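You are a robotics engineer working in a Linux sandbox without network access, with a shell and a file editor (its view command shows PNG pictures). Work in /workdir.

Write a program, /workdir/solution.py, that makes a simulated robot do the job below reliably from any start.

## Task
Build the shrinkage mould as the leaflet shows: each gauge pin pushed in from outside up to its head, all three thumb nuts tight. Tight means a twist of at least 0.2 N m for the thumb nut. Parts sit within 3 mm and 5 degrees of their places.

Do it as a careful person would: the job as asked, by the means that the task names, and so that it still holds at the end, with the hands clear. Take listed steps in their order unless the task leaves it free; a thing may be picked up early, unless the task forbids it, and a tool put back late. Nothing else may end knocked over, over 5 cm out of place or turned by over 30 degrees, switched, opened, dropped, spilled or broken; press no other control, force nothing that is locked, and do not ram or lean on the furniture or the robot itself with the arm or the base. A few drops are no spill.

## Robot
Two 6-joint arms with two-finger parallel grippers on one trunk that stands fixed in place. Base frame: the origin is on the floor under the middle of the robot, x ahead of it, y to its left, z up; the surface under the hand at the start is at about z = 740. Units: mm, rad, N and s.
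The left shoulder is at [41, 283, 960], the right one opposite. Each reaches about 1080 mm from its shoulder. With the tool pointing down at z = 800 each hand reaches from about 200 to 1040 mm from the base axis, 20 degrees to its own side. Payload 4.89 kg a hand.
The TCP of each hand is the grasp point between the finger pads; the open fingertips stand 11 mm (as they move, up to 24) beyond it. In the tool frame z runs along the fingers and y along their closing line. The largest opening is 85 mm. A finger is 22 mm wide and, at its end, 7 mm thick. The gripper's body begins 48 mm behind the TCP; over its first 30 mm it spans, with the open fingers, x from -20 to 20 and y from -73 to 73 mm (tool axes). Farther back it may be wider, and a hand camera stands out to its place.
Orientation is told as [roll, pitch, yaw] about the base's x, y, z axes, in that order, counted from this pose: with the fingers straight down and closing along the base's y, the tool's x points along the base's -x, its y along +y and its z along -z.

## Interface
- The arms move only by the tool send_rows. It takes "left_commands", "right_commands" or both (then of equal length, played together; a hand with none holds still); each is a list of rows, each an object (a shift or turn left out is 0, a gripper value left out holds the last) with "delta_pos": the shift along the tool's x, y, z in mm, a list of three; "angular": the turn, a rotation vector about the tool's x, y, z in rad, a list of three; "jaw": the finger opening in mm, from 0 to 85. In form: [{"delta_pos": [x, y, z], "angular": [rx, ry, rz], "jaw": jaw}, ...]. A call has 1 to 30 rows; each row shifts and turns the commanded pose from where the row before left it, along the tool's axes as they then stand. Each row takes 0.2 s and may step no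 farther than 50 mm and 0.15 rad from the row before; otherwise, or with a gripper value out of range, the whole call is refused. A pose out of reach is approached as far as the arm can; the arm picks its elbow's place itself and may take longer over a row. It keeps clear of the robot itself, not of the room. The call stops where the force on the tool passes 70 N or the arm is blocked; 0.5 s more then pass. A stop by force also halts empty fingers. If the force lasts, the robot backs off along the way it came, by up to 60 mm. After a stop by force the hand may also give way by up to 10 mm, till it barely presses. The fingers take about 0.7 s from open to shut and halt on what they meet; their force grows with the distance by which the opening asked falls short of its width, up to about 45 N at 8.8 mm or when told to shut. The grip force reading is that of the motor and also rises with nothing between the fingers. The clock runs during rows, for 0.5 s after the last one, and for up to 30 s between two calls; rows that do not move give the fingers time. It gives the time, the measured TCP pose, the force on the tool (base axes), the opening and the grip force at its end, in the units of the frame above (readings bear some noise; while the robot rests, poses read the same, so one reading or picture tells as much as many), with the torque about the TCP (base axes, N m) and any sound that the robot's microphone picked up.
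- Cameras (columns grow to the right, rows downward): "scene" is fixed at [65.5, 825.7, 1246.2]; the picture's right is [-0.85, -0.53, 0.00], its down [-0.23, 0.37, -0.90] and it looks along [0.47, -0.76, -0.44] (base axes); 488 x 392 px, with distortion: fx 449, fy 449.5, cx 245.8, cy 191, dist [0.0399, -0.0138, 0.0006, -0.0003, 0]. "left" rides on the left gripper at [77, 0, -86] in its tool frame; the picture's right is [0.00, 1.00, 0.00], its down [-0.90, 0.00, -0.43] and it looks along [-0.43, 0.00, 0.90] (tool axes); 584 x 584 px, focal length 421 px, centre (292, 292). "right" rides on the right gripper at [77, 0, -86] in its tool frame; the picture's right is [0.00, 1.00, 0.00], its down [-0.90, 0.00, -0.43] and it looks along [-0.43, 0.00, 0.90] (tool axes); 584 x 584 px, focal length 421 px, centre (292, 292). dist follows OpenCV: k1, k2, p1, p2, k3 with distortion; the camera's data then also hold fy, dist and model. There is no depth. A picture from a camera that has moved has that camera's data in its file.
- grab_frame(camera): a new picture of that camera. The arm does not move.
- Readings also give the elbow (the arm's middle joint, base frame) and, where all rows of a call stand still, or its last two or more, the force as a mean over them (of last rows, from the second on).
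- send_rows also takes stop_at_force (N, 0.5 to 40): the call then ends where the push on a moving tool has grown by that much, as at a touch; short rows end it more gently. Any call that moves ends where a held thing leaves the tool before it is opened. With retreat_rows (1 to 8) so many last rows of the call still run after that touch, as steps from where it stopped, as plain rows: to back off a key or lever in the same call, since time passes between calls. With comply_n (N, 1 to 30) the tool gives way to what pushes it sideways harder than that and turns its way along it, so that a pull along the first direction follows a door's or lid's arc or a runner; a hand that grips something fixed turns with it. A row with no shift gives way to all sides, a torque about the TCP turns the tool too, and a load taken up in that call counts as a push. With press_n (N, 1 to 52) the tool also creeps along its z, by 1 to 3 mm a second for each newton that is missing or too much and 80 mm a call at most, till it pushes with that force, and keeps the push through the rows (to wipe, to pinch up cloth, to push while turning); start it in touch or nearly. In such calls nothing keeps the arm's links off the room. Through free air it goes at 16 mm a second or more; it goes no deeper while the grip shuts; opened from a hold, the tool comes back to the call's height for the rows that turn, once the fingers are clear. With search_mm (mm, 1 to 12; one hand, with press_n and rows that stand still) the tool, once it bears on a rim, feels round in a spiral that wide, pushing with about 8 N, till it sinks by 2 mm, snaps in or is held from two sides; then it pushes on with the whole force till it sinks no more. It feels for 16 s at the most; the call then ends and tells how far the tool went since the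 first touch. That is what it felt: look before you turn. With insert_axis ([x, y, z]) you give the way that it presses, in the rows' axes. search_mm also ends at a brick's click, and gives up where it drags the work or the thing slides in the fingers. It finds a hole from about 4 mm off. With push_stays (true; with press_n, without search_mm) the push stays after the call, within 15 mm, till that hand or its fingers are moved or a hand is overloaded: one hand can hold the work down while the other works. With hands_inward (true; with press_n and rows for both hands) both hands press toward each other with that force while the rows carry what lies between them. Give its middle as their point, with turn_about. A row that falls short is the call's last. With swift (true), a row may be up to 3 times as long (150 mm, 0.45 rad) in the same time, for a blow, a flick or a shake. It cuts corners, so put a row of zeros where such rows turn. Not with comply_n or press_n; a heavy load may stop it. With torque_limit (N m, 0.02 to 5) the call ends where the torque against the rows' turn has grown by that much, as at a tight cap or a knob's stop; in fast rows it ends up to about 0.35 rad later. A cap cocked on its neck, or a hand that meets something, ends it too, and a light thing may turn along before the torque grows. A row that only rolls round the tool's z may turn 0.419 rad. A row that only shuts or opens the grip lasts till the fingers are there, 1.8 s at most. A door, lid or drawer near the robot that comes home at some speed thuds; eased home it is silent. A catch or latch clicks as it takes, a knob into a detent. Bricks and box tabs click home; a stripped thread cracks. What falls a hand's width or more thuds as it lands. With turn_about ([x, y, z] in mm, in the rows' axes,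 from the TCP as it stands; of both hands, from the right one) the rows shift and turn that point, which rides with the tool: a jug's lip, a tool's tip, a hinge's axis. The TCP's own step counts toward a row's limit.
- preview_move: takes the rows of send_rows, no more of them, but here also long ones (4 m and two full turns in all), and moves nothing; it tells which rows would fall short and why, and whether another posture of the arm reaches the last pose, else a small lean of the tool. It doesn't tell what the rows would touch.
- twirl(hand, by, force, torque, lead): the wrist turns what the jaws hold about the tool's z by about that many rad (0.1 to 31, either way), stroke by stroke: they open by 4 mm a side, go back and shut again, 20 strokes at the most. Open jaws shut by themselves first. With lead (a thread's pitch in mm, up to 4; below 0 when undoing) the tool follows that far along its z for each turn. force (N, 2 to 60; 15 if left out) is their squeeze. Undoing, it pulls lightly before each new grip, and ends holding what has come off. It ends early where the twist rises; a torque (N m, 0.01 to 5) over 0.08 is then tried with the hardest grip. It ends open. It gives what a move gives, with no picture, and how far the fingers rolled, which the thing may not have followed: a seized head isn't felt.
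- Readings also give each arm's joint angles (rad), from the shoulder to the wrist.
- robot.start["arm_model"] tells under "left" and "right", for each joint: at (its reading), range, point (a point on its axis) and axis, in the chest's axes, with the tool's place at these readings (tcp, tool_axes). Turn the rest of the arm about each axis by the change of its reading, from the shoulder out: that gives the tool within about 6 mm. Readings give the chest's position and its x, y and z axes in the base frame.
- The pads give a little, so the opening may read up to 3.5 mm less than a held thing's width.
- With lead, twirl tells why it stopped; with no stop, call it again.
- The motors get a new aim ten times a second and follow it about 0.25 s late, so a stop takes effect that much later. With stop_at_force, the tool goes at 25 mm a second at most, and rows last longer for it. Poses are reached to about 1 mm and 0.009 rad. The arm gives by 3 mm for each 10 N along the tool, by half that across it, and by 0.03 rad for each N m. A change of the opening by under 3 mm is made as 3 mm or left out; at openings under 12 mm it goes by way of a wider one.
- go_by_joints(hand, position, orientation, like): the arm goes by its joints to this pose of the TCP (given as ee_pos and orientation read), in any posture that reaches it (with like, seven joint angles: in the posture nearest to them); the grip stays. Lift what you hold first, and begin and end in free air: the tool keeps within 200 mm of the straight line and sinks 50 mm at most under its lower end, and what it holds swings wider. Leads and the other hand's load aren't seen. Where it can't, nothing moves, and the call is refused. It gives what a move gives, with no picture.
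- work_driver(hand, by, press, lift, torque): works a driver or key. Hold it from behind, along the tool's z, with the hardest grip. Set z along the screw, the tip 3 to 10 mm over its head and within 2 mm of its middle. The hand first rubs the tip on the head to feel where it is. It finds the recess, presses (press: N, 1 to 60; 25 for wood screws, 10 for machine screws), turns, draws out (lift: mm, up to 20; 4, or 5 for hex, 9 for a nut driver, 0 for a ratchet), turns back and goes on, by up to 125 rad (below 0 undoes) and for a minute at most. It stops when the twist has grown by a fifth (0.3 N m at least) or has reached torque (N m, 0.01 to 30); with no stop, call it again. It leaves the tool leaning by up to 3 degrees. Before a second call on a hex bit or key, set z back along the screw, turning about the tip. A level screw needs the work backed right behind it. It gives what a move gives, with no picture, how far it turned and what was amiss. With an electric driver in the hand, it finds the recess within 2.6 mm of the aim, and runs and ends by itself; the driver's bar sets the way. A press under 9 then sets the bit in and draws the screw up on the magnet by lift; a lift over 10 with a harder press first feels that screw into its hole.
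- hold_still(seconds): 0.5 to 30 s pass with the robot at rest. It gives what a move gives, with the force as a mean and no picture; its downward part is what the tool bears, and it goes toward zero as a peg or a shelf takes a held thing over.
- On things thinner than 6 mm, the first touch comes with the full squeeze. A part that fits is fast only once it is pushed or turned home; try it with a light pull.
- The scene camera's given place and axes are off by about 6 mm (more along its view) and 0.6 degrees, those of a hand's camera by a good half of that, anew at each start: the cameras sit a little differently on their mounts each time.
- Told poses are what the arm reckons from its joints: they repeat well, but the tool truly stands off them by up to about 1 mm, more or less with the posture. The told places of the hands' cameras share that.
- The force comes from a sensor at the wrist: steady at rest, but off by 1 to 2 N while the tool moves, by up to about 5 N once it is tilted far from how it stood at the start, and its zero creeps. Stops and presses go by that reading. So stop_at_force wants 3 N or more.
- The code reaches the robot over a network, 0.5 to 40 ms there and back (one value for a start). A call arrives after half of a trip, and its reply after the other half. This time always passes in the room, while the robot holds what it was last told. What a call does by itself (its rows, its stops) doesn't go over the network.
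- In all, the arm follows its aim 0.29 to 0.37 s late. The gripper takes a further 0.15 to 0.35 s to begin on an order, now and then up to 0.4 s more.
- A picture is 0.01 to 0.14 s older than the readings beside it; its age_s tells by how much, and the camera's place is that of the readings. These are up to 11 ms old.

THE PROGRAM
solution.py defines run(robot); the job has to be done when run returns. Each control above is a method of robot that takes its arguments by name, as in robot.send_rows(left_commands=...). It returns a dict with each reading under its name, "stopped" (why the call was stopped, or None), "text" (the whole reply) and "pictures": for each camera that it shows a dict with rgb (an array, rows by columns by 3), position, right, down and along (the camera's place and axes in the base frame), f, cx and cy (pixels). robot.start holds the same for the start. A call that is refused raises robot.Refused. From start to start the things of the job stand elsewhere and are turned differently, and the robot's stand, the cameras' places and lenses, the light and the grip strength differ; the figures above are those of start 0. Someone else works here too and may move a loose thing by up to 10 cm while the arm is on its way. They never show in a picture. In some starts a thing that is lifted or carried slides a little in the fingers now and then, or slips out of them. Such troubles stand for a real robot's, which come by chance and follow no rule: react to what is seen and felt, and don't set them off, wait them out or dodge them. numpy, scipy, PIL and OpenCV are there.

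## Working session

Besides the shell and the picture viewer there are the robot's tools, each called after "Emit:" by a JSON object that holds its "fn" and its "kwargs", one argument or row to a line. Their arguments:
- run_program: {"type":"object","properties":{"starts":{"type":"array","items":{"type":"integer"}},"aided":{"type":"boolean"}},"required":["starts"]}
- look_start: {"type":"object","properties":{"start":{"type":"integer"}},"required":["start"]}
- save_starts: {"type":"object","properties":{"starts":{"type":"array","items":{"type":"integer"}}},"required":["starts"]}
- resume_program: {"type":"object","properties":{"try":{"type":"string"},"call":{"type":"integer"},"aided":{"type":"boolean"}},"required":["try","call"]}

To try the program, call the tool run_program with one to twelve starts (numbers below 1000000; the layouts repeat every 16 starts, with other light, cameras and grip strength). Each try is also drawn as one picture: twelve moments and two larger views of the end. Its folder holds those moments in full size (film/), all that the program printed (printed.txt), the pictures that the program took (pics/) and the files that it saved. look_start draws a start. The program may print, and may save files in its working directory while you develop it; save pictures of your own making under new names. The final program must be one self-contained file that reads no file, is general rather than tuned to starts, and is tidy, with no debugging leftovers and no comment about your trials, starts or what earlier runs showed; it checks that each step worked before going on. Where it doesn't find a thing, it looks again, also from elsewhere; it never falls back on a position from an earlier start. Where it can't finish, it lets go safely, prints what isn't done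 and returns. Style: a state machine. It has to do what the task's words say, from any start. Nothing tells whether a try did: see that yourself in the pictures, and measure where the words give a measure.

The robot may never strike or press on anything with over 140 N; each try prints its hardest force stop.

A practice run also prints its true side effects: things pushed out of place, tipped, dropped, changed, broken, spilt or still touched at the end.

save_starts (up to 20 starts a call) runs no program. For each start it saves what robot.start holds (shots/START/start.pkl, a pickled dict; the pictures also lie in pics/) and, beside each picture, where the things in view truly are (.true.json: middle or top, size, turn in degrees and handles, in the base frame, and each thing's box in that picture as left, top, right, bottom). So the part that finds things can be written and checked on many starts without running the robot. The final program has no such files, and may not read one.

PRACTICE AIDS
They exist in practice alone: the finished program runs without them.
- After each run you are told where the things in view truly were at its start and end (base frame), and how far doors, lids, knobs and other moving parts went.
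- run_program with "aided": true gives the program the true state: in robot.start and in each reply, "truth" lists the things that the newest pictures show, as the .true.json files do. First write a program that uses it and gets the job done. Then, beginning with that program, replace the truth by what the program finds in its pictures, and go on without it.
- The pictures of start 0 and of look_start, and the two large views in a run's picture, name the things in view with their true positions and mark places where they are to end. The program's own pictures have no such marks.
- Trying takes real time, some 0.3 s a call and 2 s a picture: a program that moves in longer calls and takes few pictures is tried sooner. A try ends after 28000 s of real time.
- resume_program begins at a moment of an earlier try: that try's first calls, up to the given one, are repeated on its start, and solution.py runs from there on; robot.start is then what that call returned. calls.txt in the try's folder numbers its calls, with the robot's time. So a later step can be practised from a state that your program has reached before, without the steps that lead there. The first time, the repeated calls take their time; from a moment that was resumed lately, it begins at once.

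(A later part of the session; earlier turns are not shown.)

```bash
cd /workdir && cat src/70_planning.py
```

```text
# --------------------------------------------------------------------------- planning grips and ways

Grip = collections.namedtuple("Grip", "cost held width opening sound")
Goal = collections.namedtuple("Goal", "cost T slot in_air", defaults=(None, False))
Move = collections.namedtuple("Move", "cost hand thing grip goal")
Choices = collections.namedtuple("Choices", "along depth lean slack")

# For each kind, each choice with its cost: where along the part the pads take it, how far past that place
# the fingertips reach, how far the tool leans, and how much wider than the part the fingers open first.
GRIP_CHOICES = {
    "wall": Choices({0: 0, 12: 1.5, -12: 1.5, 24: 4, -24: 4, 40: 9, -40: 9}, {7: 0, 2.5: 0.5, -4: 1.5, -14: 6},
                    {0: 0, 15: 3, -15: 3, 30: 6, -30: 6}, {16: 0, 9: 0.7, 5: 2}),
    "block": Choices({0: 0, 6: 2, -6: 2}, {6: 0, 0: 0.5, -3: 1.5, -10: 3},
                     {0: 0, 15: 3, -15: 3, 30: 5, -30: 5, 45: 5.5, -45: 5.5}, {16: 0, 9: 0.7, 5: 2}),
    "pin": Choices({-6.5: 0, -5: 0.5, -9: 1.5, 0: 2, 6: 3, -13: 5}, {5.2: 0, 3.5: 2, 2: 5},
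                   {0: 0, 15: 3, -15: 3, 35: 4, -35: 4}, {14: 0, 8: 0.7, 4.5: 2}),
    "nut": Choices({0: 0, -3: 1, 3: 1, -7: 3}, {11: 0, 6: 0.5, 4.5: 0.8, 2.5: 2.5},
                   {0: 0, 30: 1, -30: 1, 38: 1, -38: 1, 45: 1, -45: 1, 20: 2, -20: 2}, {16: 0, 9: 0.7, 5: 2}),
    "frame": Choices({0: 0, 15: 2, -15: 2}, {-7: 0}, {0: 0, 15: 3, -15: 3, 30: 6, -30: 6}, {16: 0, 9: 1}),
}
STANDING_NUT_LEANS = {0: 0, 9: 3, -9: 3, 17: 3.8, -17: 3.8}
RESTS = {"wall": pose((0, 0, 20)), "block": pose((0, 0, 20)), "pin": pose((-10, 0, 7.5)), "frame": pose(),
         "nut": pose((0, 0, 30), about(Y_AXIS, 90))}
LEAST_GAP, AMPLE_GAP, SHARED_GRIP = 0.8, 4.0, 24.0


def tool_pose(place, yaw=0, pitch=0, roll=0):
    return pose(place, about(UP, yaw) @ about(Y_AXIS, pitch) @ about(X_AXIS, roll) @ TOOL_DOWN)


def closings_for(thing):
    """The lines along which the fingers may shut on a thing: direction, middle, width and cost."""
    origin, half = np.zeros(3), thing.shape.solids[0].half
    if thing.kind == "frame":
        lines = [(Y_AXIS, origin, 55.0, 0), (Y_AXIS, 25 * Y_AXIS, 4.8, 6), (Y_AXIS, -25 * Y_AXIS, 4.8, 6)]
    elif thing.kind in BOXES:
        lines = [(axis, origin, 2 * h, 0) for axis, h in zip(np.eye(3), half) if 2 * h < OPEN]
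    else:
        spokes = [about(X_AXIS, roll) @ Y_AXIS for roll in range(0, 180, 20)]
        lines = [(y, origin, 2 * half[0], 12 * abs(y @ thing.T[2, :3])) for y in spokes]
        lines += [(X_AXIS, 16.5 * X_AXIS, 48.0, 7)] if thing.kind == "pin" else []
    return [(sign * y, *rest) for y, *rest in lines for sign in (1, -1) if abs(y @ thing.T[2, :3]) < 0.66]


def grips_for(thing):
    """The ways to take a thing as it lies, the handiest first."""
    choices, down, grips = GRIP_CHOICES[thing.kind], -thing.T[2, :3], []
    standing_nut = thing.kind == "nut" and down[0] > 0.9
    if is_upright_round(thing):
        choices = choices._replace(along={0: 0}, lean=STANDING_NUT_LEANS if standing_nut else choices.lean)
    for y, middle, width, line_cost in closings_for(thing):
        lengthwise = X_AXIS if abs(y[0]) < 0.5 else Y_AXIS
        straight = max((s * a for a in (lengthwise, cross(y, lengthwise)) for s in (1, -1)), key=lambda a: a @ down)
        for lean, lean_cost in choices.lean.items():
            z = about(y, lean) @ straight
            axes = np.column_stack([cross(y, z), y, z])
            for (along, a), (depth, b) in itertools.product(choices.along.items(), choices.depth.items()):
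                held = inverse(pose(middle + along * lengthwise + (depth - fingertip(width)) * z, axes))
                cost = line_cost + lean_cost + a + b
                sound = cost < 5 and (thing.kind != "nut" or standing_nut)
                grips += [Grip(cost + c, held, width, width + slack, sound) for slack, c in choices.slack.items()]
    return sorted(grips, key=lambda grip: grip.cost)


def lifted(T, points, level):
    """The pose, raised as far as it takes to bring all these points of it above a level."""
    return shifted(T, UP * max(0.0, level - carry(T, points)[:, 2].min()))


def entry_of(kind, goal):
    """The pose from which a part goes straight to its goal, if not from above."""
    return goal.T @ pose((-ENTRY["pin"] - 6, 0, 0)) if kind == "pin" and goal.slot else goal.T


def rolled_for(grip, T):
    """A lying round part's pose, rolled about its axis so that the tool that holds it points down."""
    roll = math.atan2(-T[2, 2], -T[2, 1]) - math.atan2(grip.held[2, 2], grip.held[2, 1])
    return T @ pose(axes=turn(roll * X_AXIS))


def lying_rest(thing):
    """How a thing lies on a bare top with the same side down as now."""
    axes = about(Y_AXIS, 6 if thing.kind == "nut" else 0) if thing.kind in ROUND else levelled(thing.T)[:3, :3]
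    return pose(-UP * (thing.shape.skin @ axes[2]).min(), axes)


def plan_move(bench, hands, things):
    """The best next move for any of these things: into its slot or, failing that, toward a handier pose."""
    for plan in (Planner.into_slot, Planner.onto_its_foot, Planner.into_other_hand, Planner.into_the_open):
        best = None
        for thing in things:
            best = plan(Planner(bench, thing), hands, thing, best.cost if best else np.inf) or best
        if best:
            return best
    return None


class Planner:
    """Chooses hands, grips and ways that are within reach and clear of what is on the bench."""

    def __init__(self, bench, without=None):
        self.bench, self.without = bench, without
        self.bodies, self.ceiling = bench.bodies(without), bench.ceiling()

    # ----- what a pose costs

    def gap(self, hand, T, points, limit):
        """The least distance from these points of the hand, or from its arm, to anything."""
        arm = self.bodies.clearance(hand.arm.posture(T)[1], LINK_RADIUS + limit) - LINK_RADIUS
        return min(arm, self.bodies.clearance(carry(T, points), limit))

    def strain(self, hand, thing, grip, T, openings):
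        """The cost of holding a thing in this pose and of hovering over that, or None where the hand can't."""
        tool = T @ inverse(grip.held)
        lowest = min(tool[2, 3] - 27, (thing.shape.skin @ T[2, :3]).min() + T[2, 3])
        above = shifted(tool, UP * max(0.0, self.ceiling - lowest))
        if tool[2, 2] > -0.3 or not hand.arm.reaches(above):
            return None
        gap = AMPLE_GAP
        for opening in openings:
            points = carry(tool, gripper_skin(round(opening)))
            least = self.bodies.clearance(points, AMPLE_GAP)
            if least < LEAST_GAP:
                return None
            if least < gap:
                gap = min(gap, 2 * least, self.bodies.clearance(points + 3 * UP, AMPLE_GAP))
        points = gripper_skin(round(openings[0]))
        if not hand.arm.reaches(tool) or any(self.gap(hand, shifted(tool, z * UP), points, 1) < 0.5 for z in (10, 28)):
            return None
        _, _, bend, _, _, spin = hand.arm.posture(above)[0]
        awkward = 6 * max(0.7 - bend, bend - 2.15, 0) + 3 * max(abs(spin) - 2.5, 0) + 0.1 * abs(spin)
        return AMPLE_GAP - gap + awkward + 4 * (1 + tool[2, 2]) ** 2

    def taking(self, hand, thing, grip):
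        strain = self.strain(hand, thing, grip, thing.T, (grip.opening, grip.width))
        tool = thing.T @ inverse(grip.held)
        return None if strain is None else strain + turned(hand.aim, tool) / 200 + apart(hand.aim, tool) / 600

    def putting(self, hand, thing, grip, goal):
        poses = (goal.T, entry_of("pin", goal)) if goal.slot and thing.kind == "pin" else (goal.T,)
        strains = [self.strain(hand, thing, grip, T, (grip.width + RELEASE_SLACK,)) for T in poses]
        return None if None in strains else max(strains)

    def best_goal(self, hand, thing, grip, goals):
        """The cheapest of the goals for a thing in this grip, or None."""
        best = None
        for goal in goals:
            if best and goal.cost >= best.cost - 0.3:
                break
            if thing.kind in ROUND and abs(goal.T[2, 0]) < 0.5:
                goal = goal._replace(T=rolled_for(grip, goal.T))
            cost = self.putting(hand, thing, grip, goal) if goal.T[2, :3] @ grip.held[2, :3] < -0.3 else None
            if cost is not None and (best is None or goal.cost + cost < best.cost):
                if hand.load is None or self.route(hand, goal.T @ inverse(grip.held)):
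                    best = goal._replace(cost=goal.cost + cost)
        return best

    def best_move(self, hands, thing, goals, bound, grips=None):
        """The cheapest way to take a thing and bring it to one of the goals, if that costs less than the bound."""
        best, goal_of = None, {}
        for grip in (grips_for(thing) if grips is None else grips) if goals else ():
            if grip.cost >= bound - 2.0:
                break
            for hand in hands:
                key = hand.side, grip.held.tobytes()
                taking = self.taking(hand, thing, grip) if goal_of.get(key, True) else None
                if taking is not None and grip.cost + taking < bound:
                    if key not in goal_of:
                        goal_of[key] = self.best_goal(hand, thing, grip, goals)
                    if goal_of[key] and grip.cost + taking + goal_of[key].cost < bound:
                        bound = grip.cost + taking + goal_of[key].cost
                        best = Move(bound, hand, thing, grip, goal_of[key])
        return best

    # ----- where a part may go

    def slot_goals(self, thing):
        """All the poses in which a part is right in a free slot that no stray part lies in."""
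        strays = bodies_of([t for t in self.bench.loose if t is not self.without and self.bench.lies_on_base(t)])
        started, goals = self.bench.started_slot(thing), []
        ways = HALF_TURNS if thing.kind in BOXES else [pose()]
        if thing.kind == "nut":
            ways = [pose(axes=about(X_AXIS, roll)) for roll in range(0, 360, 30)]
        for slot in [started] if started else self.bench.free_slots(thing.kind):
            T = self.bench.slot_pose(slot)
            if strays is None or all(strays.clearance(carry(shifted(T, rise * UP), thing.shape.skin), 2) > 1
                                     for rise in (0, 30)):
                goals += [Goal(0.0, T @ way, slot) for way in ways]
        return goals

    def rest_goals(self, thing, rest, toward, room):
        """Poses for a thing at the roomy spots of the bench that lie most on its way to a place."""
        others, grid, spots = bodies_of(self.bench.things(self.without)), self.bench.spots, []
        free = others.distances(grid + 12 * UP).min(0)
        detour = sum(np.linalg.norm(grid - place, axis=1) for place in (thing.place, toward, toward))
        for index in np.argsort(0.7 * detour - 4 * np.minimum(free, 110)):
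            if free[index] > room + 15 and all(np.linalg.norm(grid[index] - spot) > 70 for spot in spots):
                spots.append(grid[index])
                poses = [level_pose(*grid[index], yaw) @ rest for yaw in range(0, 360, 30)]
                yield [Goal(0.3 * len(spots), T) for T in poses if others.clearance(carry(T, thing.shape.skin), room) >= room]

    def foot_goals(self, hands, thing):
        """Places where a thing can be put down the right way up, and from where it can go on into a slot."""
        goals = []
        for here in self.rest_goals(thing, RESTS[thing.kind], self.bench.base[:3, 3], 25):
            there = Thing(thing.kind, here[0].T) if here else None
            if there and self.into_slot(hands, there, 9):
                goals += here
            if len(goals) >= 30:
                break
        flipped = [goal._replace(T=goal.T @ HALF_TURNS[2]) for goal in goals if thing.kind in BOXES]
        return sorted(goals + flipped, key=lambda goal: goal.cost)

    def open_goals(self, thing):
        """Places between the arms where a thing can be laid down as it is, with room all round."""
        spots = itertools.islice(filter(None, self.rest_goals(thing, lying_rest(thing), self.meeting(), 30)), 8)
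        return [goal for here in spots for goal in here if apart(goal.T, thing.T) > 60]

    def meeting(self):
        """A place over the bench that both hands reach well."""
        return np.array([np.clip(self.bench.spots[:, 0].mean(), 560, 680), 0, self.ceiling + 55])

    # ----- the kinds of move

    def into_slot(self, hands, thing, bound):
        if thing.kind == "pin" and abs(thing.T[2, 0]) > 1e-6 and not self.bench.started_slot(thing):
            return None
        grips = [grip for grip in grips_for(thing) if grip.sound]
        return self.best_move(hands, thing, self.slot_goals(thing), bound, grips)

    def onto_its_foot(self, hands, thing, bound):
        return self.best_move(hands, thing, self.foot_goals(hands, thing), bound)

    def into_other_hand(self, hands, thing, bound):
        """A wall that lies flat is taken across its height and held out, half turned up, for the other hand."""
        best = None
        for grip in grips_for(thing) if thing.kind == "wall" else ():
            if grip.width > 20 and abs(grip.held[2, 1]) > 0.999 and abs(abs(grip.held[0, 3]) - SHARED_GRIP) < 1:
                for hand in hands:
                    goal = Goal(0.0, tool_pose(self.meeting(), roll=-45 * hand.arm.flip[1]) @ grip.held, in_air=True)
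                    best = self.best_move([hand], thing, [goal], best.cost if best else bound, [grip]) or best
        return best

    def into_the_open(self, hands, thing, bound):
        return self.best_move(hands, thing, self.open_goals(thing), bound)

    def taking_over(self, hand, giver):
        """The grip with which a hand takes a wall out of the other one."""
        wall = giver.pose @ giver.load.T
        tool = tool_pose(wall[:3, 3], roll=-45 * hand.arm.flip[1])
        straight = np.rint(tool[:3, :3].T @ wall[:3, :3])
        aside = SHARED_GRIP * np.sign(giver.load.T[0, 3])
        return Grip(0.0, pose((-aside, 0, fingertip(10) - 7), straight), 10.0, 30.0, True)

    def onward(self, hands, hand, grip, slots):
        """The best move for the part that a hand holds: into a slot if it may, or else down onto the bench."""
        thing, grip = Thing(hand.load.kind, hand.pose @ hand.load.T), grip._replace(held=hand.load.T)
        for goals in (lambda: self.slot_goals(thing) if slots else [], lambda: self.foot_goals(hands, thing),
                      lambda: self.open_goals(thing)):
            goal = self.best_goal(hand, thing, grip, goals())
            if goal:
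                return Move(goal.cost, hand, thing, grip, goal)
        return None

    # ----- the way there

    def route(self, hand, B, jaw=None):
        """Poses that lead the hand up, across and down to B, or None."""
        points = np.vstack([hand.outline(jaw), gripper_skin(20)[::4]])
        A, (start, end) = hand.aim, (lifted(T, points, self.ceiling) for T in (hand.aim, B))
        if not (hand.arm.reaches(B) and hand.arm.reaches(end)):
            return None
        needed = min(self.gap(hand, T, points, 10) for T in (start, end)) - 1
        for pull, rise in ((0, 0), (0, 35), (70, 20), (-70, 30), (150, 20), (260, 40), (150, 200)):
            detour = [shifted(T, (-min(pull, max(T[0, 3] - 450, 0)), 0, rise)) for T in (start, end)] if rise else []
            stations = [start, *detour, end]
            across = [T for a, b in itertools.pairwise(stations) for T in hand.arm.way(a, b)]
            if all(hand.arm.reaches(T) for T in across) and all(self.gap(hand, T, points, 10) > needed for T in across):
                return ([start] if apart(A, start) > 1 else []) + across + ([B] if apart(end, B) > 0 else [])
        return None
```

```bash
cd /workdir && cat src/80_job.py; cat dev/dbg.py; cat dev/util.py; cat dev/log.sh dev/resume.sh dev/ed.py
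```

```text
# --------------------------------------------------------------------------- the job

SURVEY_LEVEL = 1045.0
SURVEY = ((470, 340, 10), (470, 110, 10), (640, 200, 8), (780, 25, 0), (830, 150, 0), (850, 330, 0), (850, 520, 0),
          (670, 540, 8), (450, 540, 10))
LOOKOUTS = ((0, 25, 0), (0, 15, 25), (0, 15, -25), (40, -10, 0), (70, 25, 0), (-40, -10, 0), (-70, 25, 0),
            (0, -5, 0), (0, -25, 0), (60, -25, 0), (-60, -25, 0), (0, -15, 20), (0, -15, -20))
PARKING = (400, 660, 1060)
MOST_SETBACKS, MOST_REVIEWS, MOST_TURNINGS, SEARCH_REACH = 20, 3, 9, 210


def aimed_at(place, distance, yaw, pitch, roll):
    """The tool's pose that has a place in the clear upper middle of its camera's picture."""
    T = tool_pose((0, 0, 0), yaw, pitch, roll)
    return shifted(T, place - carry(T @ CAMERA_IN_TOOL, (0, -0.13 * distance, distance)))


class Job:
    """The state machine. Each state is a method that does one step, checks it, and gives the next state."""

    def __init__(self, robot):
        self.hands = [Hand(robot, side) for side in ("left", "right")]
        self.failures = (Trouble, robot.Refused, ArithmeticError, LookupError, ValueError)
        self.bench, self.move, self.busy, self.parked = Bench(), None, self.hands[0], set()
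        self.setbacks, self.reviews, self.trouble_spot = 0, 0, None

    def run(self):
        state = self.survey
        DBG['bench'] = self.bench  #DBG
        if 'resume' in DBG: dbg_restore(self, DBG['resume']); state = self.choose  #DBG
        while state:
            dbg(f"[{state.__name__}]")  #DBG
            try:
                state = state()
            except self.failures as trouble:
                print(f"{state.__name__}: {trouble}")
                if not isinstance(trouble, Trouble): import traceback; dbg('CRASH', traceback.format_exc())  #DBG
                dbg('TROUBLE', self.busy.side, self.busy.pose[:3, 3], self.busy.width, self.busy.clock)  #DBG
                self.setbacks += 1
                if self.trouble_spot is None:
                    self.trouble_spot = np.r_[self.busy.pose[:2, 3], BENCH]
                state = self.recover if self.setbacks < MOST_SETBACKS else self.finish

    # ----- moving and looking

    def park(self, hand):
        poses = Planner(self.bench).route(hand, tool_pose(PARKING * hand.arm.flip), OPEN)
        if poses is None:
            raise Trouble(f"the {hand.side} hand has no clear way out")
        hand.move(poses, jaw=OPEN)
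        self.parked.add(hand)

    def other(self, hand):
        return self.hands[hand is self.hands[0]]

    def travel(self, hand, T, jaw=None):
        """Takes a hand to a pose over the top of everything, with the other hand out of the way."""
        if self.other(hand) not in self.parked and self.other(hand).load is None:
            self.park(self.other(hand))
        self.busy = hand
        self.parked.discard(hand)
        poses = Planner(self.bench).route(hand, T, jaw)
        if poses is None:
            raise Trouble(f"the {hand.side} hand has no clear way")
        hand.move(poses, jaw=jaw)

    def hover(self, hand, T):
        return lifted(T, np.vstack([hand.outline(), gripper_skin(20)]), self.bench.ceiling())

    def views_of(self, hand, place, count, distances):
        """Views of a place from several sides. Each setback starts them from another side."""
        views, planner, first = [], Planner(self.bench), 2 * (self.setbacks // 2) % len(LOOKOUTS)
        for angles in LOOKOUTS[first:] + LOOKOUTS[:first]:
            for T in (aimed_at(place, distance, *angles) for distance in distances):
                if len(views) < count and planner.gap(hand, T, hand.outline(OPEN), 25) >= 25 and planner.route(hand, T):
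                    self.travel(hand, T, OPEN)
                    views.append(hand.look())
                    break
        return views

    def look_twice(self, hand, hover):
        """A view from beside a hovering pose, and one from that pose itself."""
        planner, views = Planner(self.bench), []
        beside = [shifted(hover, about(UP, heading(hover)) @ (x, y, 10)) for x in (-35, 20) for y in (-65, 65)]
        beside = sorted(beside[:2], key=lambda T: apart(T, hand.aim)) + beside[2:]
        clear = (T for T in beside if planner.gap(hand, T, hand.outline(OPEN), 9) >= 9 and planner.route(hand, T))
        for T in (next(clear, shifted(hover, 25 * UP)), hover):
            self.travel(hand, T, OPEN)
            views.append(hand.look())
        return views

    def nearest_hand(self, place):
        return self.busy if abs(place[1]) < 150 else self.hands[0 if place[1] > 0 else 1]

    # ----- getting to know the bench

    def survey(self):
        """Looks over the whole bench."""
        pictures, new = {hand: [] for hand in self.hands}, self.bench.spots is None
        offset = 25.0 * (self.setbacks % 3) * np.array([-1, 1, -1])
        for hand in self.hands:
            for x, y, pitch in SURVEY:
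                T = tool_pose((offset + (x, y, SURVEY_LEVEL)) * hand.arm.flip, 0, pitch)
                if Planner(self.bench).route(hand, T):
                    self.travel(hand, T, OPEN)
                    pictures[hand].append(hand.picture())
        if new:
            self.get_bearings(pictures)
        views = [View(picture, hand.camera, OPEN) for hand in self.hands for picture in pictures[hand]]
        if new:
            self.bench.fixtures = find_leaflet(views) or self.bench.fixtures
            self.bench.find_upright_parts(views, BENCH_AREA)
            self.bench.find_fixtures(views)
            self.bench.find_fallen_parts(views, BENCH_AREA)
        else:
            self.bench.take_stock(views, BENCH_AREA)
        dbg_things(self.bench)  #DBG
        return self.choose

    def get_bearings(self, pictures):
        """Finds the base, and learns from its dowels how each camera sits and how the arms differ."""
        views, found = {}, []
        for hand in self.hands:
            hand.camera.balance([picture["rgb"] for picture in pictures[hand]])
            views[hand] = [View(picture, hand.camera, OPEN) for picture in pictures[hand]]
        everything = sum(views.values(), [])
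        base, self.bench.fixtures = find_dowel_pattern(everything), find_leaflet(everything)
        if base is None or not self.bench.fixtures:
            raise Trouble("the base or the leaflet is not to be seen")
        for hand in reversed(self.hands):
            close = self.views_of(hand, base[:3, 3], 6, (260, 320, 380))
            seen = calibrate(hand.camera, views[hand] + close, base)
            if seen is None:
                raise Trouble(f"the {hand.side} camera could not be calibrated")
            found.append(stud_side(close, seen))
            dbg(hand.side, len(close), found[-1][:3, 3], heading(found[-1]), hand.camera.mount[:3, 3])  #DBG
        if turned(*found) > 3 or apart(*found) > 8:
            raise Trouble("the cameras don't agree about the base")
        self.bench.base = pose(np.r_[np.mean([T[:2, 3] for T in found], axis=0), BENCH], found[0][:3, :3])
        for hand, T in zip(reversed(self.hands), found):
            hand.allow_for(self.bench.base[:3, 3] - T[:3, 3])

    # ----- taking a part

    def choose(self):
        """Picks the next part in the leaflet's order, strays on the base first."""
        kind, self.trouble_spot = self.bench.next_kind(), None
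        dbg_state(self)  #DBG
        if kind is None:
            return self.review
        things = self.bench.loose_of(kind)
        strays = [thing for thing in things if self.bench.lies_on_base(thing)]
        self.move = plan_move(self.bench, self.hands, strays) or plan_move(self.bench, self.hands, things)
        if self.move is None:
            self.trouble_spot = things[self.setbacks % len(things)].place if things else self.bench.base[:3, 3]
            raise Trouble(f"no {kind} can be taken")
        dbg_move(self.move)  #DBG
        return self.inspect

    def inspect(self):
        """Looks closely at the chosen part, and plans the move anew from where it truly is."""
        _, hand, thing, grip, goal = self.move
        views = self.look_twice(hand, self.hover(hand, thing.T @ inverse(grip.held)))
        blockers = bodies_of(self.bench.things(thing))
        seen = seen_again(thing, views, blockers, (7, 5, 3, 2, 2))
        dbg_draw('inspect', views, [seen or thing])  #DBG
        if seen is None or refit(seen, views[-1:], blockers, (2,)).score < 0.7 * seen.score:
            self.bench.loose.remove(thing)
            self.trouble_spot = thing.place
            raise Trouble(f"the {thing.kind} is not where it was")
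        dbg('   seen %.2f' % seen.score, seen.place - thing.place, 'yaw %.2f rise %.1f z %.1f' % (heading(seen.T) - heading(thing.T), math.degrees(math.asin(np.clip(seen.T[2, 0], -1, 1))), seen.place[2] - BENCH))  #DBG
        thing.T = self.bench.likeliest_pose(seen, thing)
        same = Planner(self.bench, thing).into_slot([hand], thing, np.inf) if goal.slot else None
        self.move = same or plan_move(self.bench, self.hands, [thing])
        if self.move is None:
            raise Trouble(f"the {thing.kind} can't be taken")
        dbg_move(self.move)  #DBG
        if self.move.hand is hand:
            return self.pick
        self.setbacks += 1
        return self.inspect if self.setbacks < MOST_SETBACKS else self.finish

    def pick(self):
        _, hand, thing, grip, _ = self.move
        tool, started = thing.T @ inverse(grip.held), self.bench.started_slot(thing)
        self.travel(hand, self.hover(hand, tool), grip.opening)
        hand.move([shifted(tool, 45 * UP)])
        if not hand.feel(shifted(tool, 5 * UP), 6, 5):
            hand.feel(tool, 5, 2.5)
        if apart(hand.aim, tool) > 2:
            raise Trouble(f"the fingers met something on their way to the {thing.kind}")
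        hand.take(thing, grip)
        self.bench.loose.remove(thing)
        if thing.kind in ROUND:
            view = hand.look()
            offset, plainness = brass_offset(hand.load, view)
            dbg('   taken %.1f %.2f' % (offset, plainness)); dbg_draw('taken', [view], [Thing(thing.kind, view.tool @ hand.load.T)])  #DBG
            if abs(offset) > 3.5 or plainness < (0.15 if grip.sound else 0.03):
                hand.release(RELEASE_SLACK)
                raise Trouble(f"the {thing.kind} is not between the fingers as it should be")
            hand.load.T = shifted(hand.load.T, offset * X_AXIS)
        if started and self.move.goal.slot:
            return self.push_home if thing.kind == "pin" else self.tighten
        hand.move([shifted(hand.aim, 3 * UP), shifted(hand.aim, 10 * UP), self.hover(hand, hand.aim)], 15)
        return self.carry

    # ----- bringing it to its place

    def carry(self):
        """Brings the held part over its goal, and sees how it sits in the fingers and where the mould is."""
        _, hand, thing, grip, goal = self.move
        self.travel(hand, self.hover(hand, entry_of(thing.kind, goal) @ inverse(hand.load.T)))
        view = self.look_at_load()
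        if goal.in_air:
            return self.hand_over
        if not goal.slot:
            return self.put_down
        in_base = inverse(self.bench.base) @ goal.T
        if not self.bench.place_base([view], [Thing(thing.kind, view.tool @ hand.load.T)]):
            raise Trouble("the mould is not where it was")
        goal = goal._replace(T=self.bench.base @ in_base)
        self.move = self.move._replace(goal=goal)
        if thing.kind not in ROUND and Planner(self.bench).putting(hand, thing, grip._replace(held=hand.load.T), goal) is None:
            raise Trouble(f"the {thing.kind} can't be set in as it now sits in the fingers")
        return {"pin": self.start_pin, "nut": self.start_nut}.get(thing.kind, self.seat)

    def look_at_load(self):
        """Sees how the held part sits in the fingers. A pin or nut that has slid is not brought to its slot."""
        _, hand, thing, _, goal = self.move
        view = hand.look()
        if thing.kind in ROUND:
            offset, plainness = brass_offset(hand.load, view)
            dbg('   brass %.1f %.2f' % (offset, plainness))  #DBG
            unsure = abs(offset) > 1.1 or plainness < 0.15
        else:
            hand.load = seen_in_hand(hand.load, view)
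            unsure = hand.load.score < 0.3
        dbg_draw('carry', [view], [Thing(hand.load.kind, view.tool @ hand.load.T), self.bench], 1)  #DBG
        if unsure and goal.slot:
            raise Trouble(f"the {thing.kind} has slid in the fingers")
        return view

    def tool_at(self, T):
        return T @ inverse(self.move.hand.load.T)

    def short_of_goal(self):
        """How far the held part still has to go: a pin along itself, anything else downward."""
        _, hand, thing, _, goal = self.move
        rest = (goal.T - hand.pose @ hand.load.T)[:3, 3]
        dbg('   rest', rest, hand.force)  #DBG
        return rest @ (goal.T[:3, 0] if thing.kind == "pin" and goal.slot else -UP)

    def is_home(self):
        """Whether the held part is all the way in. If it seems not, it may just have slid in the fingers."""
        if self.short_of_goal() > 1.5 and self.move.thing.kind not in ROUND:
            self.look_at_load()
        return self.short_of_goal() < 1.8

    def lower(self, free, force):
        """Brings the held part down to its goal, feeling its way over the last part."""
        hand, tool = self.move.hand, self.tool_at(self.move.goal.T)
        hand.move([self.hover(hand, tool), shifted(tool, (free + 6) * UP)], 25)
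        hand.feel(shifted(tool, -2.5 * UP), force, 2)

    def let_go(self, hand):
        hand.release(RELEASE_SLACK)
        hand.move([shifted(hand.aim, 8 * UP), self.hover(hand, shifted(hand.aim, 8 * UP))], 25)

    def put_down(self):
        _, hand, thing, _, goal = self.move
        self.lower(8, 4)
        self.short_of_goal()  #DBG
        self.bench.loose.append(Thing(thing.kind, goal.T))
        self.let_go(hand)
        self.setbacks += 1
        if self.setbacks >= MOST_SETBACKS:
            return self.finish
        return self.choose if self.trouble_spot is None else self.search

    def hand_over(self):
        """The other hand takes the held wall across its thickness, so that it can stand it up."""
        giver, planner = self.move.hand, Planner(self.bench)
        hand = self.other(giver)
        grip, wall = planner.taking_over(hand, giver), Thing("wall", giver.pose @ giver.load.T)
        before = pose((0, 0, -75))
        self.travel(hand, wall.T @ inverse(grip.held) @ before, grip.opening)
        view = hand.look()
        fingers = Bodies([solid.placed(giver.pose) for solid in finger_solids(40) + HAND_SOLIDS])
        T, score = fit_edges([view], wall.shape, wall.T, (1, 1, 1, 1, 1, 1), (5, 3, 2), blockers=fingers)
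        dbg('   handed %.2f' % score, (T - wall.T)[:3, 3], turned(T, wall.T)); dbg_draw('over', [view], [Thing('wall', T)], 1)  #DBG
        tool = T @ inverse(grip.held)
< truncated lines 294-334 >
...e(self):
        _, hand, _, _, goal = self.move
        way = goal.T[:3, 0]
        hand.feel(shifted(hand.aim, way * (self.short_of_goal() + 3)), 12, 2)
        if not self.is_home():
            hand.press(14, search_mm=3, insert_axis=(way @ hand.aim[:3, :3]).tolist())
            if not self.is_home():
                hand.move([shifted(hand.aim, -way * max(ENTRY["pin"] + 6 - self.short_of_goal(), 0))], 5)
                raise Trouble("the pin does not go in")
        self.let_go(hand)
        return self.check

    def start_nut(self):
        """Sets the held nut on its stud."""
        self.lower(ENTRY["nut"], 4)
        if not 2 < self.short_of_goal() < ENTRY["nut"] + 6:
            raise Trouble("the nut does not sit on its stud")
        return self.tighten

    def tighten(self):
        """Turns the nut down until its twist is there, with the fingertips kept above the frame."""
        hand = self.move.hand
        held = hand.load.T  #DBG
        hand.load, upright = None, hand.aim[2, 2] < -0.999
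        for _ in range(MOST_TURNINGS):
            rise = BENCH + FRAME_TOP + (5.5 if upright else 2.0) - carry(hand.aim, hand.outline())[:, 2].min()
            if rise > (3.0 if hand.gripping else 0.5):
                hand.release(RELEASE_SLACK)
                hand.move([shifted(hand.aim, rise * UP)])
            tight = hand.twirl() if upright else self.turn_leaning(hand, self.move.goal.T[:3, 3])
            dbg('   twirled', (hand.pose @ held - self.move.goal.T)[:3, 3], hand.force, 'rise %.1f' % rise)  #DBG
            if tight:
                self.let_go(hand)
                return self.check
        raise Trouble("the nut does not get tight")

    def turn_leaning(self, hand, stud):
        """Some strokes round a stud that the hand reaches only when it leans. Tells whether the nut got tight."""
        planner, points, middle = Planner(self.bench), gripper_skin(round(self.move.grip.opening)), hand.aim

        def arc(angles):
            poses = (pose(stud + UP * NUT_PITCH * a / 360, about(UP, a)) @ pose(-stud) @ middle for a in angles)
            return list(itertools.takewhile(lambda T: hand.arm.reaches(T) and planner.gap(hand, T, points, 1) > 0, poses))

        back, on = arc(range(0, 75, 7)), arc(range(0, -75, -7))
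        dbg('   arcs', len(back), len(on))  #DBG
        if len(back + on) < 6:
            raise Trouble("the hand can't turn the nut")
        for stroke in [on] + [back[::-1] + on[1:]] * (150 // len(back + on)):
            if hand.turn_nut(stroke, self.move.grip.width):
                return True
            hand.move(on[::-1] + back[1:])
        hand.move(back[::-1])
        return False

    def check(self):
        """Sees whether the part that was just let go sits in its slot."""
        _, hand, thing, _, goal = self.move
        view = hand.look()
        dbg('   clock %.0f' % hand.clock); dbg_draw('check', [view], [Thing(thing.kind, goal.T)])  #DBG
        if not self.bench.is_filled(goal.slot, [view]):
            raise Trouble(f"the {thing.kind} is not seen in its place")
        self.bench.fit(goal.slot)
        self.setbacks = 0
        return self.choose

    # ----- after a trouble

    def recover(self):
        """Gets the hands clear. A part that is still held is put down, to be taken afresh."""
        for hand in self.hands:
            hand.confirm_load()
        hand = self.other(self.busy) if self.other(self.busy).load else self.busy
        if hand.load is None:
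            self.let_go(hand)
            return self.survey if self.bench.spots is None else self.search
        hand.move([self.hover(hand, shifted(hand.aim, UP))], 15)
        move = Planner(self.bench).onward(self.hands, hand, self.move.grip, slots=False)
        if move is None:
            hand.set_down_here()
            return self.recover
        self.move = move
        dbg_move(self.move)  #DBG
        return self.carry

    def search(self):
        """Looks round the place of a trouble, and over the whole bench if a part is still missing."""
        spot = np.r_[self.trouble_spot[:2], BENCH + 10]
        views = self.views_of(self.nearest_hand(spot), spot, 4, (330, 280, 400))
        area = (spot[:2, None] + (-SEARCH_REACH, SEARCH_REACH)).ravel()
        self.bench.take_stock(views, area)
        dbg_draw('search', views, self.bench.things(), 1)  #DBG
        return self.survey if self.bench.missing_kinds() else self.choose

    # ----- the end

    def review(self):
        """Looks at all pins and nuts once more. One that is out of its place is taken up again."""
        self.reviews, views = self.reviews + 1, []
        if self.reviews > MOST_REVIEWS:
            return self.finish
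        for place in carry(self.bench.base, [(x, 0, WALL_TOP) for x in (-105, 105)]):
            views += self.views_of(self.nearest_hand(place), place, 4, (240, 300, 360))
        self.bench.place_base(views)
        dbg_draw('review', views[::2], [self.bench], 1)  #DBG
        for slot in [slot for slot in self.bench.fitted if slot[0] in ROUND]:
            if not self.bench.is_filled(slot, facing(views, self.bench.slot_pose(slot))):
                del self.bench.fitted[slot]
                self.trouble_spot = self.bench.slot_pose(slot)[:3, 3]
                raise Trouble(f"a {slot[0]} is no longer seen in its place")
        return self.finish

    def finish(self):
        """Lets go of what is held, takes the hands clear, and tells what isn't done."""
        for hand in self.hands:
            try:
                if hand.load:
                    hand.set_down_here()
                    self.let_go(hand)
                self.park(hand)
            except self.failures as trouble:
                print(f"finish: {trouble}")
        undone = [f"{len(self.bench.free_slots(kind))} x {kind}" for kind in SLOTS if self.bench.free_slots(kind)]
        print("Not done: " + ", ".join(undone) if undone else "The mould is built.")
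        dbg('clock %.0f cpu %.0f' % (self.busy.clock, time.process_time()))  #DBG
        return None


def run(robot):
    Job(robot).run()


import time
np.set_printoptions(precision=2,suppress=True,linewidth=200)
DBG={'n':0}
import builtins
def dbg(*a):
    if 'bench' not in DBG: builtins.print(*a); return
    with open('log.txt','a') as f: builtins.print(*a,file=f)
def print(*a):
    dbg(*a)
    if 'bench' in DBG: builtins.print(str(a[0])[:70])
def dbg_state(job):
    import pickle
    b=job.bench
    pickle.dump(dict(base=b.base,fitted=b.fitted,loose=[(t.kind,t.T) for t in b.loose],fixtures=[(t.kind,t.T) for t in b.fixtures],spots=b.spots,
        hands=[(h.camera.mount,h.camera.offset,h.camera.gains,h.bias) for h in job.hands],busy=job.hands.index(job.busy)),open('state_%04d.pkl'%job.busy.clock,'wb'))
    dbg('   state at clock %.1f'%job.busy.clock)
def dbg_restore(job,blob):
    import pickle,base64
    d=pickle.loads(base64.b64decode(blob)); b=job.bench
    b.base,b.fitted,b.spots=d['base'],d['fitted'],d['spots']; b.loose=[Thing(*t) for t in d['loose']]; b.fixtures=[Thing(*t) for t in d['fixtures']]
    for h,(m,o,g,bias) in zip(job.hands,d['hands']):
        h.camera.mount,h.camera.offset,h.camera.gains,h.bias=m,o,g,bias; h.aim=h.pose=shifted(h.pose,bias)
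    job.busy=job.hands[d['busy']]
def extra_text(t): return ' / '.join(l for l in t.split('\n') if not l.startswith(('left_','right_','chest','clock')))[:400]
def dbg_things(b):
    for t in b.things(): dbg('  ',t.kind,'%.2f'%t.score,t.place,'yaw %.0f rise %.1f'%(heading(t.T),math.degrees(math.asin(np.clip(t.T[2,0],-1,1)))))
def dbg_move(m):
    tool=m.thing.T@inverse(m.grip.held); t2=m.goal.T@inverse(m.grip.held)
    dbg('   MOVE %s %s at'%(m.hand.side,m.thing.kind),np.round(m.thing.place),'->',m.goal.slot or np.round(m.goal.T[:3,3]),'cost %.1f grip %.1f open %.0f'%(m.cost,m.grip.cost,m.grip.opening),'held',np.round(m.grip.held[:3,3],1),'lean %.0f/%.0f'%(angle_between(tool[:3,2],-UP),angle_between(t2[:3,2],-UP)),'cpu %.0f'%time.process_time())
def dbg_draw(name,views,items,whole=0):
    ims=[]; DBG['n']+=1
    import pickle
    plain=lambda t:('bench',t.base,t.fitted,[plain(x) for x in t.loose],[plain(x) for x in t.fixtures],t.spots) if isinstance(t,Bench) else (t.kind,t.T)
    pickle.dump(([dict(png=cv2.imencode('.png',v.rgb)[1],told=v.told,mount=v.camera.mount,gains=v.camera.gains,f=v.f,centre=v.centre,jaw=v.jaw) for v in views],[plain(t) for t in items],plain(DBG['bench'])),open('d%03d_%s.pkl'%(DBG['n'],name),'wb'))
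    for v in views:
        if whole: sc=1.5; M=np.array([[sc,0,.25],[0,sc,.25]]); size=876
        else:
            t=items[0]; uv=v.project(t.place); r=np.linalg.norm(t.shape.skin,axis=1).max()*1.1+12
            size=600; sc=size/(2*r*v.f/np.linalg.norm(t.place-v.eye)); M=np.array([[sc,0,size/2-uv[0]*sc],[0,sc,size/2-uv[1]*sc]])
        im=cv2.warpAffine(v.rgb[:,:,::-1].copy(),M,(size,size),flags=cv2.INTER_CUBIC)
        for k,t in enumerate(items):
            shape,T=(t.mould_shape(),t.base) if isinstance(t,Bench) else (t.shape,t.T)
            p=carry(T,shape.outline(carry(inverse(T),v.eye))[0]); p=p[~v.fingers.hide(v.eye,p,0.3,0.995)]
            for u in v.project(p)*sc+M[:,2]:
                if abs(u).max()<1e4: cv2.circle(im,(int(u[0]*16),int(u[1]*16)),15,(0,0,255) if k==0 else (0,255,0),-1,cv2.LINE_AA,4)
        ims.append(im)
    if len(ims)==4: ims=[np.vstack(ims[:2]),np.vstack(ims[2:])]
    f='d%03d_%s.jpg'%(DBG['n'],name); cv2.imwrite(f,np.hstack(ims),[1,88]); dbg('   ->',f)
import sys,glob,json,time; sys.path.insert(0,'/workdir/dev')
from sol import *
np.set_printoptions(precision=2,suppress=True,linewidth=200)
def picture(f):
    c=json.load(open(f[:-4]+'.json')); c['rgb']=cv2.imread(f)[:,:,::-1].copy(); return c
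def draw(view,items,im=None,sc=1):
    if im is None: im=cv2.resize(view.rgb[:,:,::-1],None,fx=sc,fy=sc,interpolation=cv2.INTER_CUBIC)
    for shape,T,*c in items:
        p,t,i,l=shape.outline(carry(inverse(T),view.eye))
        for u in (view.project(carry(T,p))+.5)*sc-.5:
            if abs(u).max()<1e4: cv2.circle(im,(int(u[0]*16),int(u[1]*16)),12,c[0] if c else (0,0,255),-1,cv2.LINE_AA,4)
    return im
def crop(view,items,T,r,size=400):
    uv=view.project(T[:3,3]); rad=r*view.f/np.linalg.norm(T[:3,3]-view.eye); sc=size/(2*rad)
    M=np.array([[sc,0,size/2-uv[0]*sc],[0,sc,size/2-uv[1]*sc]])
    im=cv2.warpAffine(view.rgb[:,:,::-1].copy(),M,(size,size),flags=cv2.INTER_CUBIC)
    for shape,TT,*c in items:
        p,t,i,l=shape.outline(carry(inverse(TT),view.eye))
        for u in view.project(carry(TT,p))*sc+M[:,2]:
            if abs(u).max()<1e4: cv2.circle(im,(int(u[0]*16),int(u[1]*16)),14,c[0] if c else (0,0,255),-1,cv2.LINE_AA,4)
    return im
def tile(ims,cols,out):
    ims=list(ims)
    while len(ims)%cols: ims.append(np.zeros_like(ims[0]))
    cv2.imwrite(out,np.vstack([np.hstack(ims[i:i+cols]) for i in range(0,len(ims),cols)]))
def ortho(view,T,xs,ys,s,grid=10):
    u,v=np.meshgrid(np.arange(xs[0],xs[1],1/s),np.arange(ys[1],ys[0],-1/s))
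    o=sample(view.rgb[:,:,::-1].astype('f'),view.project(carry(T,np.stack([u,v,0*u],-1)))).astype('uint8')
    g=o.copy()
    for k in range(-(-xs[0]//grid)*grid,xs[1],grid): cv2.line(g,(int((k-xs[0])*s),0),(int((k-xs[0])*s),9999),(0,0,255) if k%(5*grid)==0 else (0,200,200),1)
    for k in range(-(-ys[0]//grid)*grid,ys[1],grid): cv2.line(g,(0,int((ys[1]-k)*s)),(9999,int((ys[1]-k)*s)),(0,0,255) if k%(5*grid)==0 else (0,200,200),1)
    return cv2.addWeighted(o,.6,g,.4,0)
def measure(views,make,params,T,free,iters=(6,4,3,2,2,1.5)):
    """fits shape parameters and pose"""
    params=np.array(params,float); free=np.array(free,float)
    for reach in iters:
        sh=make(params); obs=[]
        for v in views:
            f=seek_edges(v,sh,T,reach,None)
            if f is not None: obs.append((v,)+f)
        def pts(sh2,sh):  # map outline points with the nearest solid/hole
            return
        J=[];r=[];w=[]
        for v,p,n,o,s in obs:
            e=carry(inverse(T),v.eye); uv=v.project(carry(T,p)); cols=[]
            for k in range(6): cols.append(((v.project(carry(nudged(T,0.01*np.eye(6)[k],np.eye(3)),p))-uv)*n).sum(1)*100*free[k])
            p0=sh.outline(e)[0]; idx=np.linalg.norm(p[:,None]-p0[None],axis=2).argmin(1)
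            for k in range(len(params)):
                q=params.copy(); q[k]+=1e-4; p1=make(q).outline(e)[0]
                cols.append(((v.project(carry(T,p1[idx]))-uv)*n).sum(1)*1e4*3 if len(p1)==len(p0) else 0*o)
            J.append(np.stack(cols,1)); r.append(o); w.append(s)
        J=np.vstack(J); r=np.concatenate(r); w=np.concatenate(w); st=np.zeros(J.shape[1])
        for scale in (reach,reach/2,reach/3,reach/4):
            tr=w/(1+((r-J@st)/scale)**2)**2; st=np.linalg.solve(J.T@(J*tr[:,None])+np.eye(len(st)),J.T@(tr*r))
        T=nudged(T,st[:6]*free,np.eye(3)); params+=st[6:]*3
    return params,T,(w*np.exp(-.5*(r-J@st)**2)).mean()
def moment(f):
    """views, items, bench of a dNNN_*.pkl"""
    import pickle
    vs,items,b=pickle.load(open(f,'rb')); views=[]
    for d in vs:
        c=Camera(); c.mount,c.gains=d['mount'],d['gains']; T=d['told']
        views.append(View(dict(rgb=cv2.imdecode(d['png'],1),f=d['f'],cx=d['centre'][0]+.5,cy=d['centre'][1]+.5,right=T[:3,0],down=T[:3,1],along=T[:3,2],position=T[:3,3]),c,d['jaw']))
    def un(t):
        if t[0]!='bench': return Thing(*t)
        B=Bench(); B.base,B.fitted,B.loose,B.fixtures,B.spots=t[1],t[2],[un(x) for x in t[3]],[un(x) for x in t[4]],t[5]; return B
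    return views,[un(t) for t in items],un(b)
def state(f):
    import pickle
    d=pickle.load(open(f,'rb')); b=Bench()
    b.base,b.fitted,b.spots=d['base'],d['fitted'],d['spots']; b.loose=[Thing(*t) for t in d['loose']]; b.fixtures=[Thing(*t) for t in d['fixtures']]
    return b
def new_hands():
    import pickle
    class R: start=pickle.load(open('shots/0/start.pkl','rb'))
    return [Hand(R,h) for h in('left','right')]
#!/bin/bash
# log.sh RUNDIR [from-pattern]: condensed log
grep -v "call send_rows {'stop_at.*changed by as much\|^\[\(choose\|inspect\|pick\|carry\|seat\|check\|start_pin\|push_home\)\|state at clock\|^   \(wall\|block\|base\|nut\|tray\|rack\|leaflet\|frame\|pin\) " $1/log.txt | awk -v p="${2:-MOVE}" '$0~p{f=1} f' | uniq | cut -c1-${3:-210} | sed 's/^   -> \(d[0-9]*\)_.*/@\1/' | awk '/^@/{t=$0;next} {print (t?t:"") $0; t=""}'
#!/bin/bash
# resume.sh runs/NNN_startS/state_CCCC.pkl : builds a solution that resumes from that state; prints the call to resume at
cd /workdir; echo "DBG['resume']='$(base64 -w0 $1)'" > /tmp/resume.py; dev/build.sh /tmp/resume.py $2
c=$(basename $1 .pkl | sed 's/state_0*//'); awk -v c=$c '$2<c+1{l=$0} END{print l}' $(dirname $1)/calls.txt
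def sub(f,a,b):
    f='/workdir/src/'+f; s=open(f).read(); assert s.count(a)==1,(f,a,s.count(a)); open(f,'w').write(s.replace(a,b))
def between(f,a,z,b):
    f='/workdir/src/'+f; s=open(f).read(); assert s.count(a)==1,(f,a,s.count(a)); i=s.index(a); j=s.index(z,i); open(f,'w').write(s[:i]+b+s[j:])
```

```bash
cd /workdir && sed -n 288,338p src/80_job.py; ls runs | tail -30; cp -r src src_bak3
```

```text
        self.travel(hand, wall.T @ inverse(grip.held) @ before, grip.opening)
        view = hand.look()
        fingers = Bodies([solid.placed(giver.pose) for solid in finger_solids(40) + HAND_SOLIDS])
        T, score = fit_edges([view], wall.shape, wall.T, (1, 1, 1, 1, 1, 1), (5, 3, 2), blockers=fingers)
        dbg('   handed %.2f' % score, (T - wall.T)[:3, 3], turned(T, wall.T)); dbg_draw('over', [view], [Thing('wall', T)], 1)  #DBG
        tool = T @ inverse(grip.held)
        if score < 0.3:
            raise Trouble("the wall is not seen in the other hand")
        try:
            hand.move([tool @ before, tool @ pose((0, 0, -35))], 15)
            if hand.feel(tool, 5, 5):
                raise Trouble("the fingers met the wall")
            hand.take(Thing("wall", T), grip)
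        except Trouble:
            hand.move([tool @ before], 15)
            raise
        giver.release(20)
        giver.move([giver.aim @ before], 15)
        self.park(giver)
        self.move = planner.onward(self.hands, hand, grip, slots=True)
        if self.move is None:
            raise Trouble("there is no place for the wall")
        dbg_move(self.move)  #DBG
        return self.carry

    def seat(self):
        """Sets a wall or a block on its dowels, or the frame on its studs."""
        _, hand, thing, _, _ = self.move
        self.lower(ENTRY[thing.kind], 12)
        if not self.is_home():
            hand.press(15, search_mm=3)
            if not self.is_home():
                raise Trouble(f"the {thing.kind} does not go down")
        self.let_go(hand)
        return self.check

    def start_pin(self):
        """Brings the held pin down in front of its hole."""
        _, hand, _, _, goal = self.move
        tool = self.tool_at(entry_of("pin", goal))
        hand.move([self.hover(hand, tool), shifted(tool, 25 * UP)], 25)
        if hand.feel(tool, 6, 5):
            raise Trouble("something is in the way of the pin")
        self.look_at_load()
        return self.push_home

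    def push_home(self):
        _, hand, _, _, goal = self.move
        way = goal.T[:3, 0]
        hand.feel(shifted(hand.aim, way * (self.short_of_goal() + 3)), 12, 2)
        if not self.is_home():
003_start0
004_start0
005_start0
005_start1
005_start2
005_start3
005_start4
005_start5
005_start6
005_start7
006_start1
006_start12
006_start14
006_start4
007_start1
007_start3
008_start1
008_start12
009_start1
009_start2
009_start3
009_start6
009_start7
009_start9
010_start16
010_start20
010_start21
010_start24
010_start26
010_start30
```

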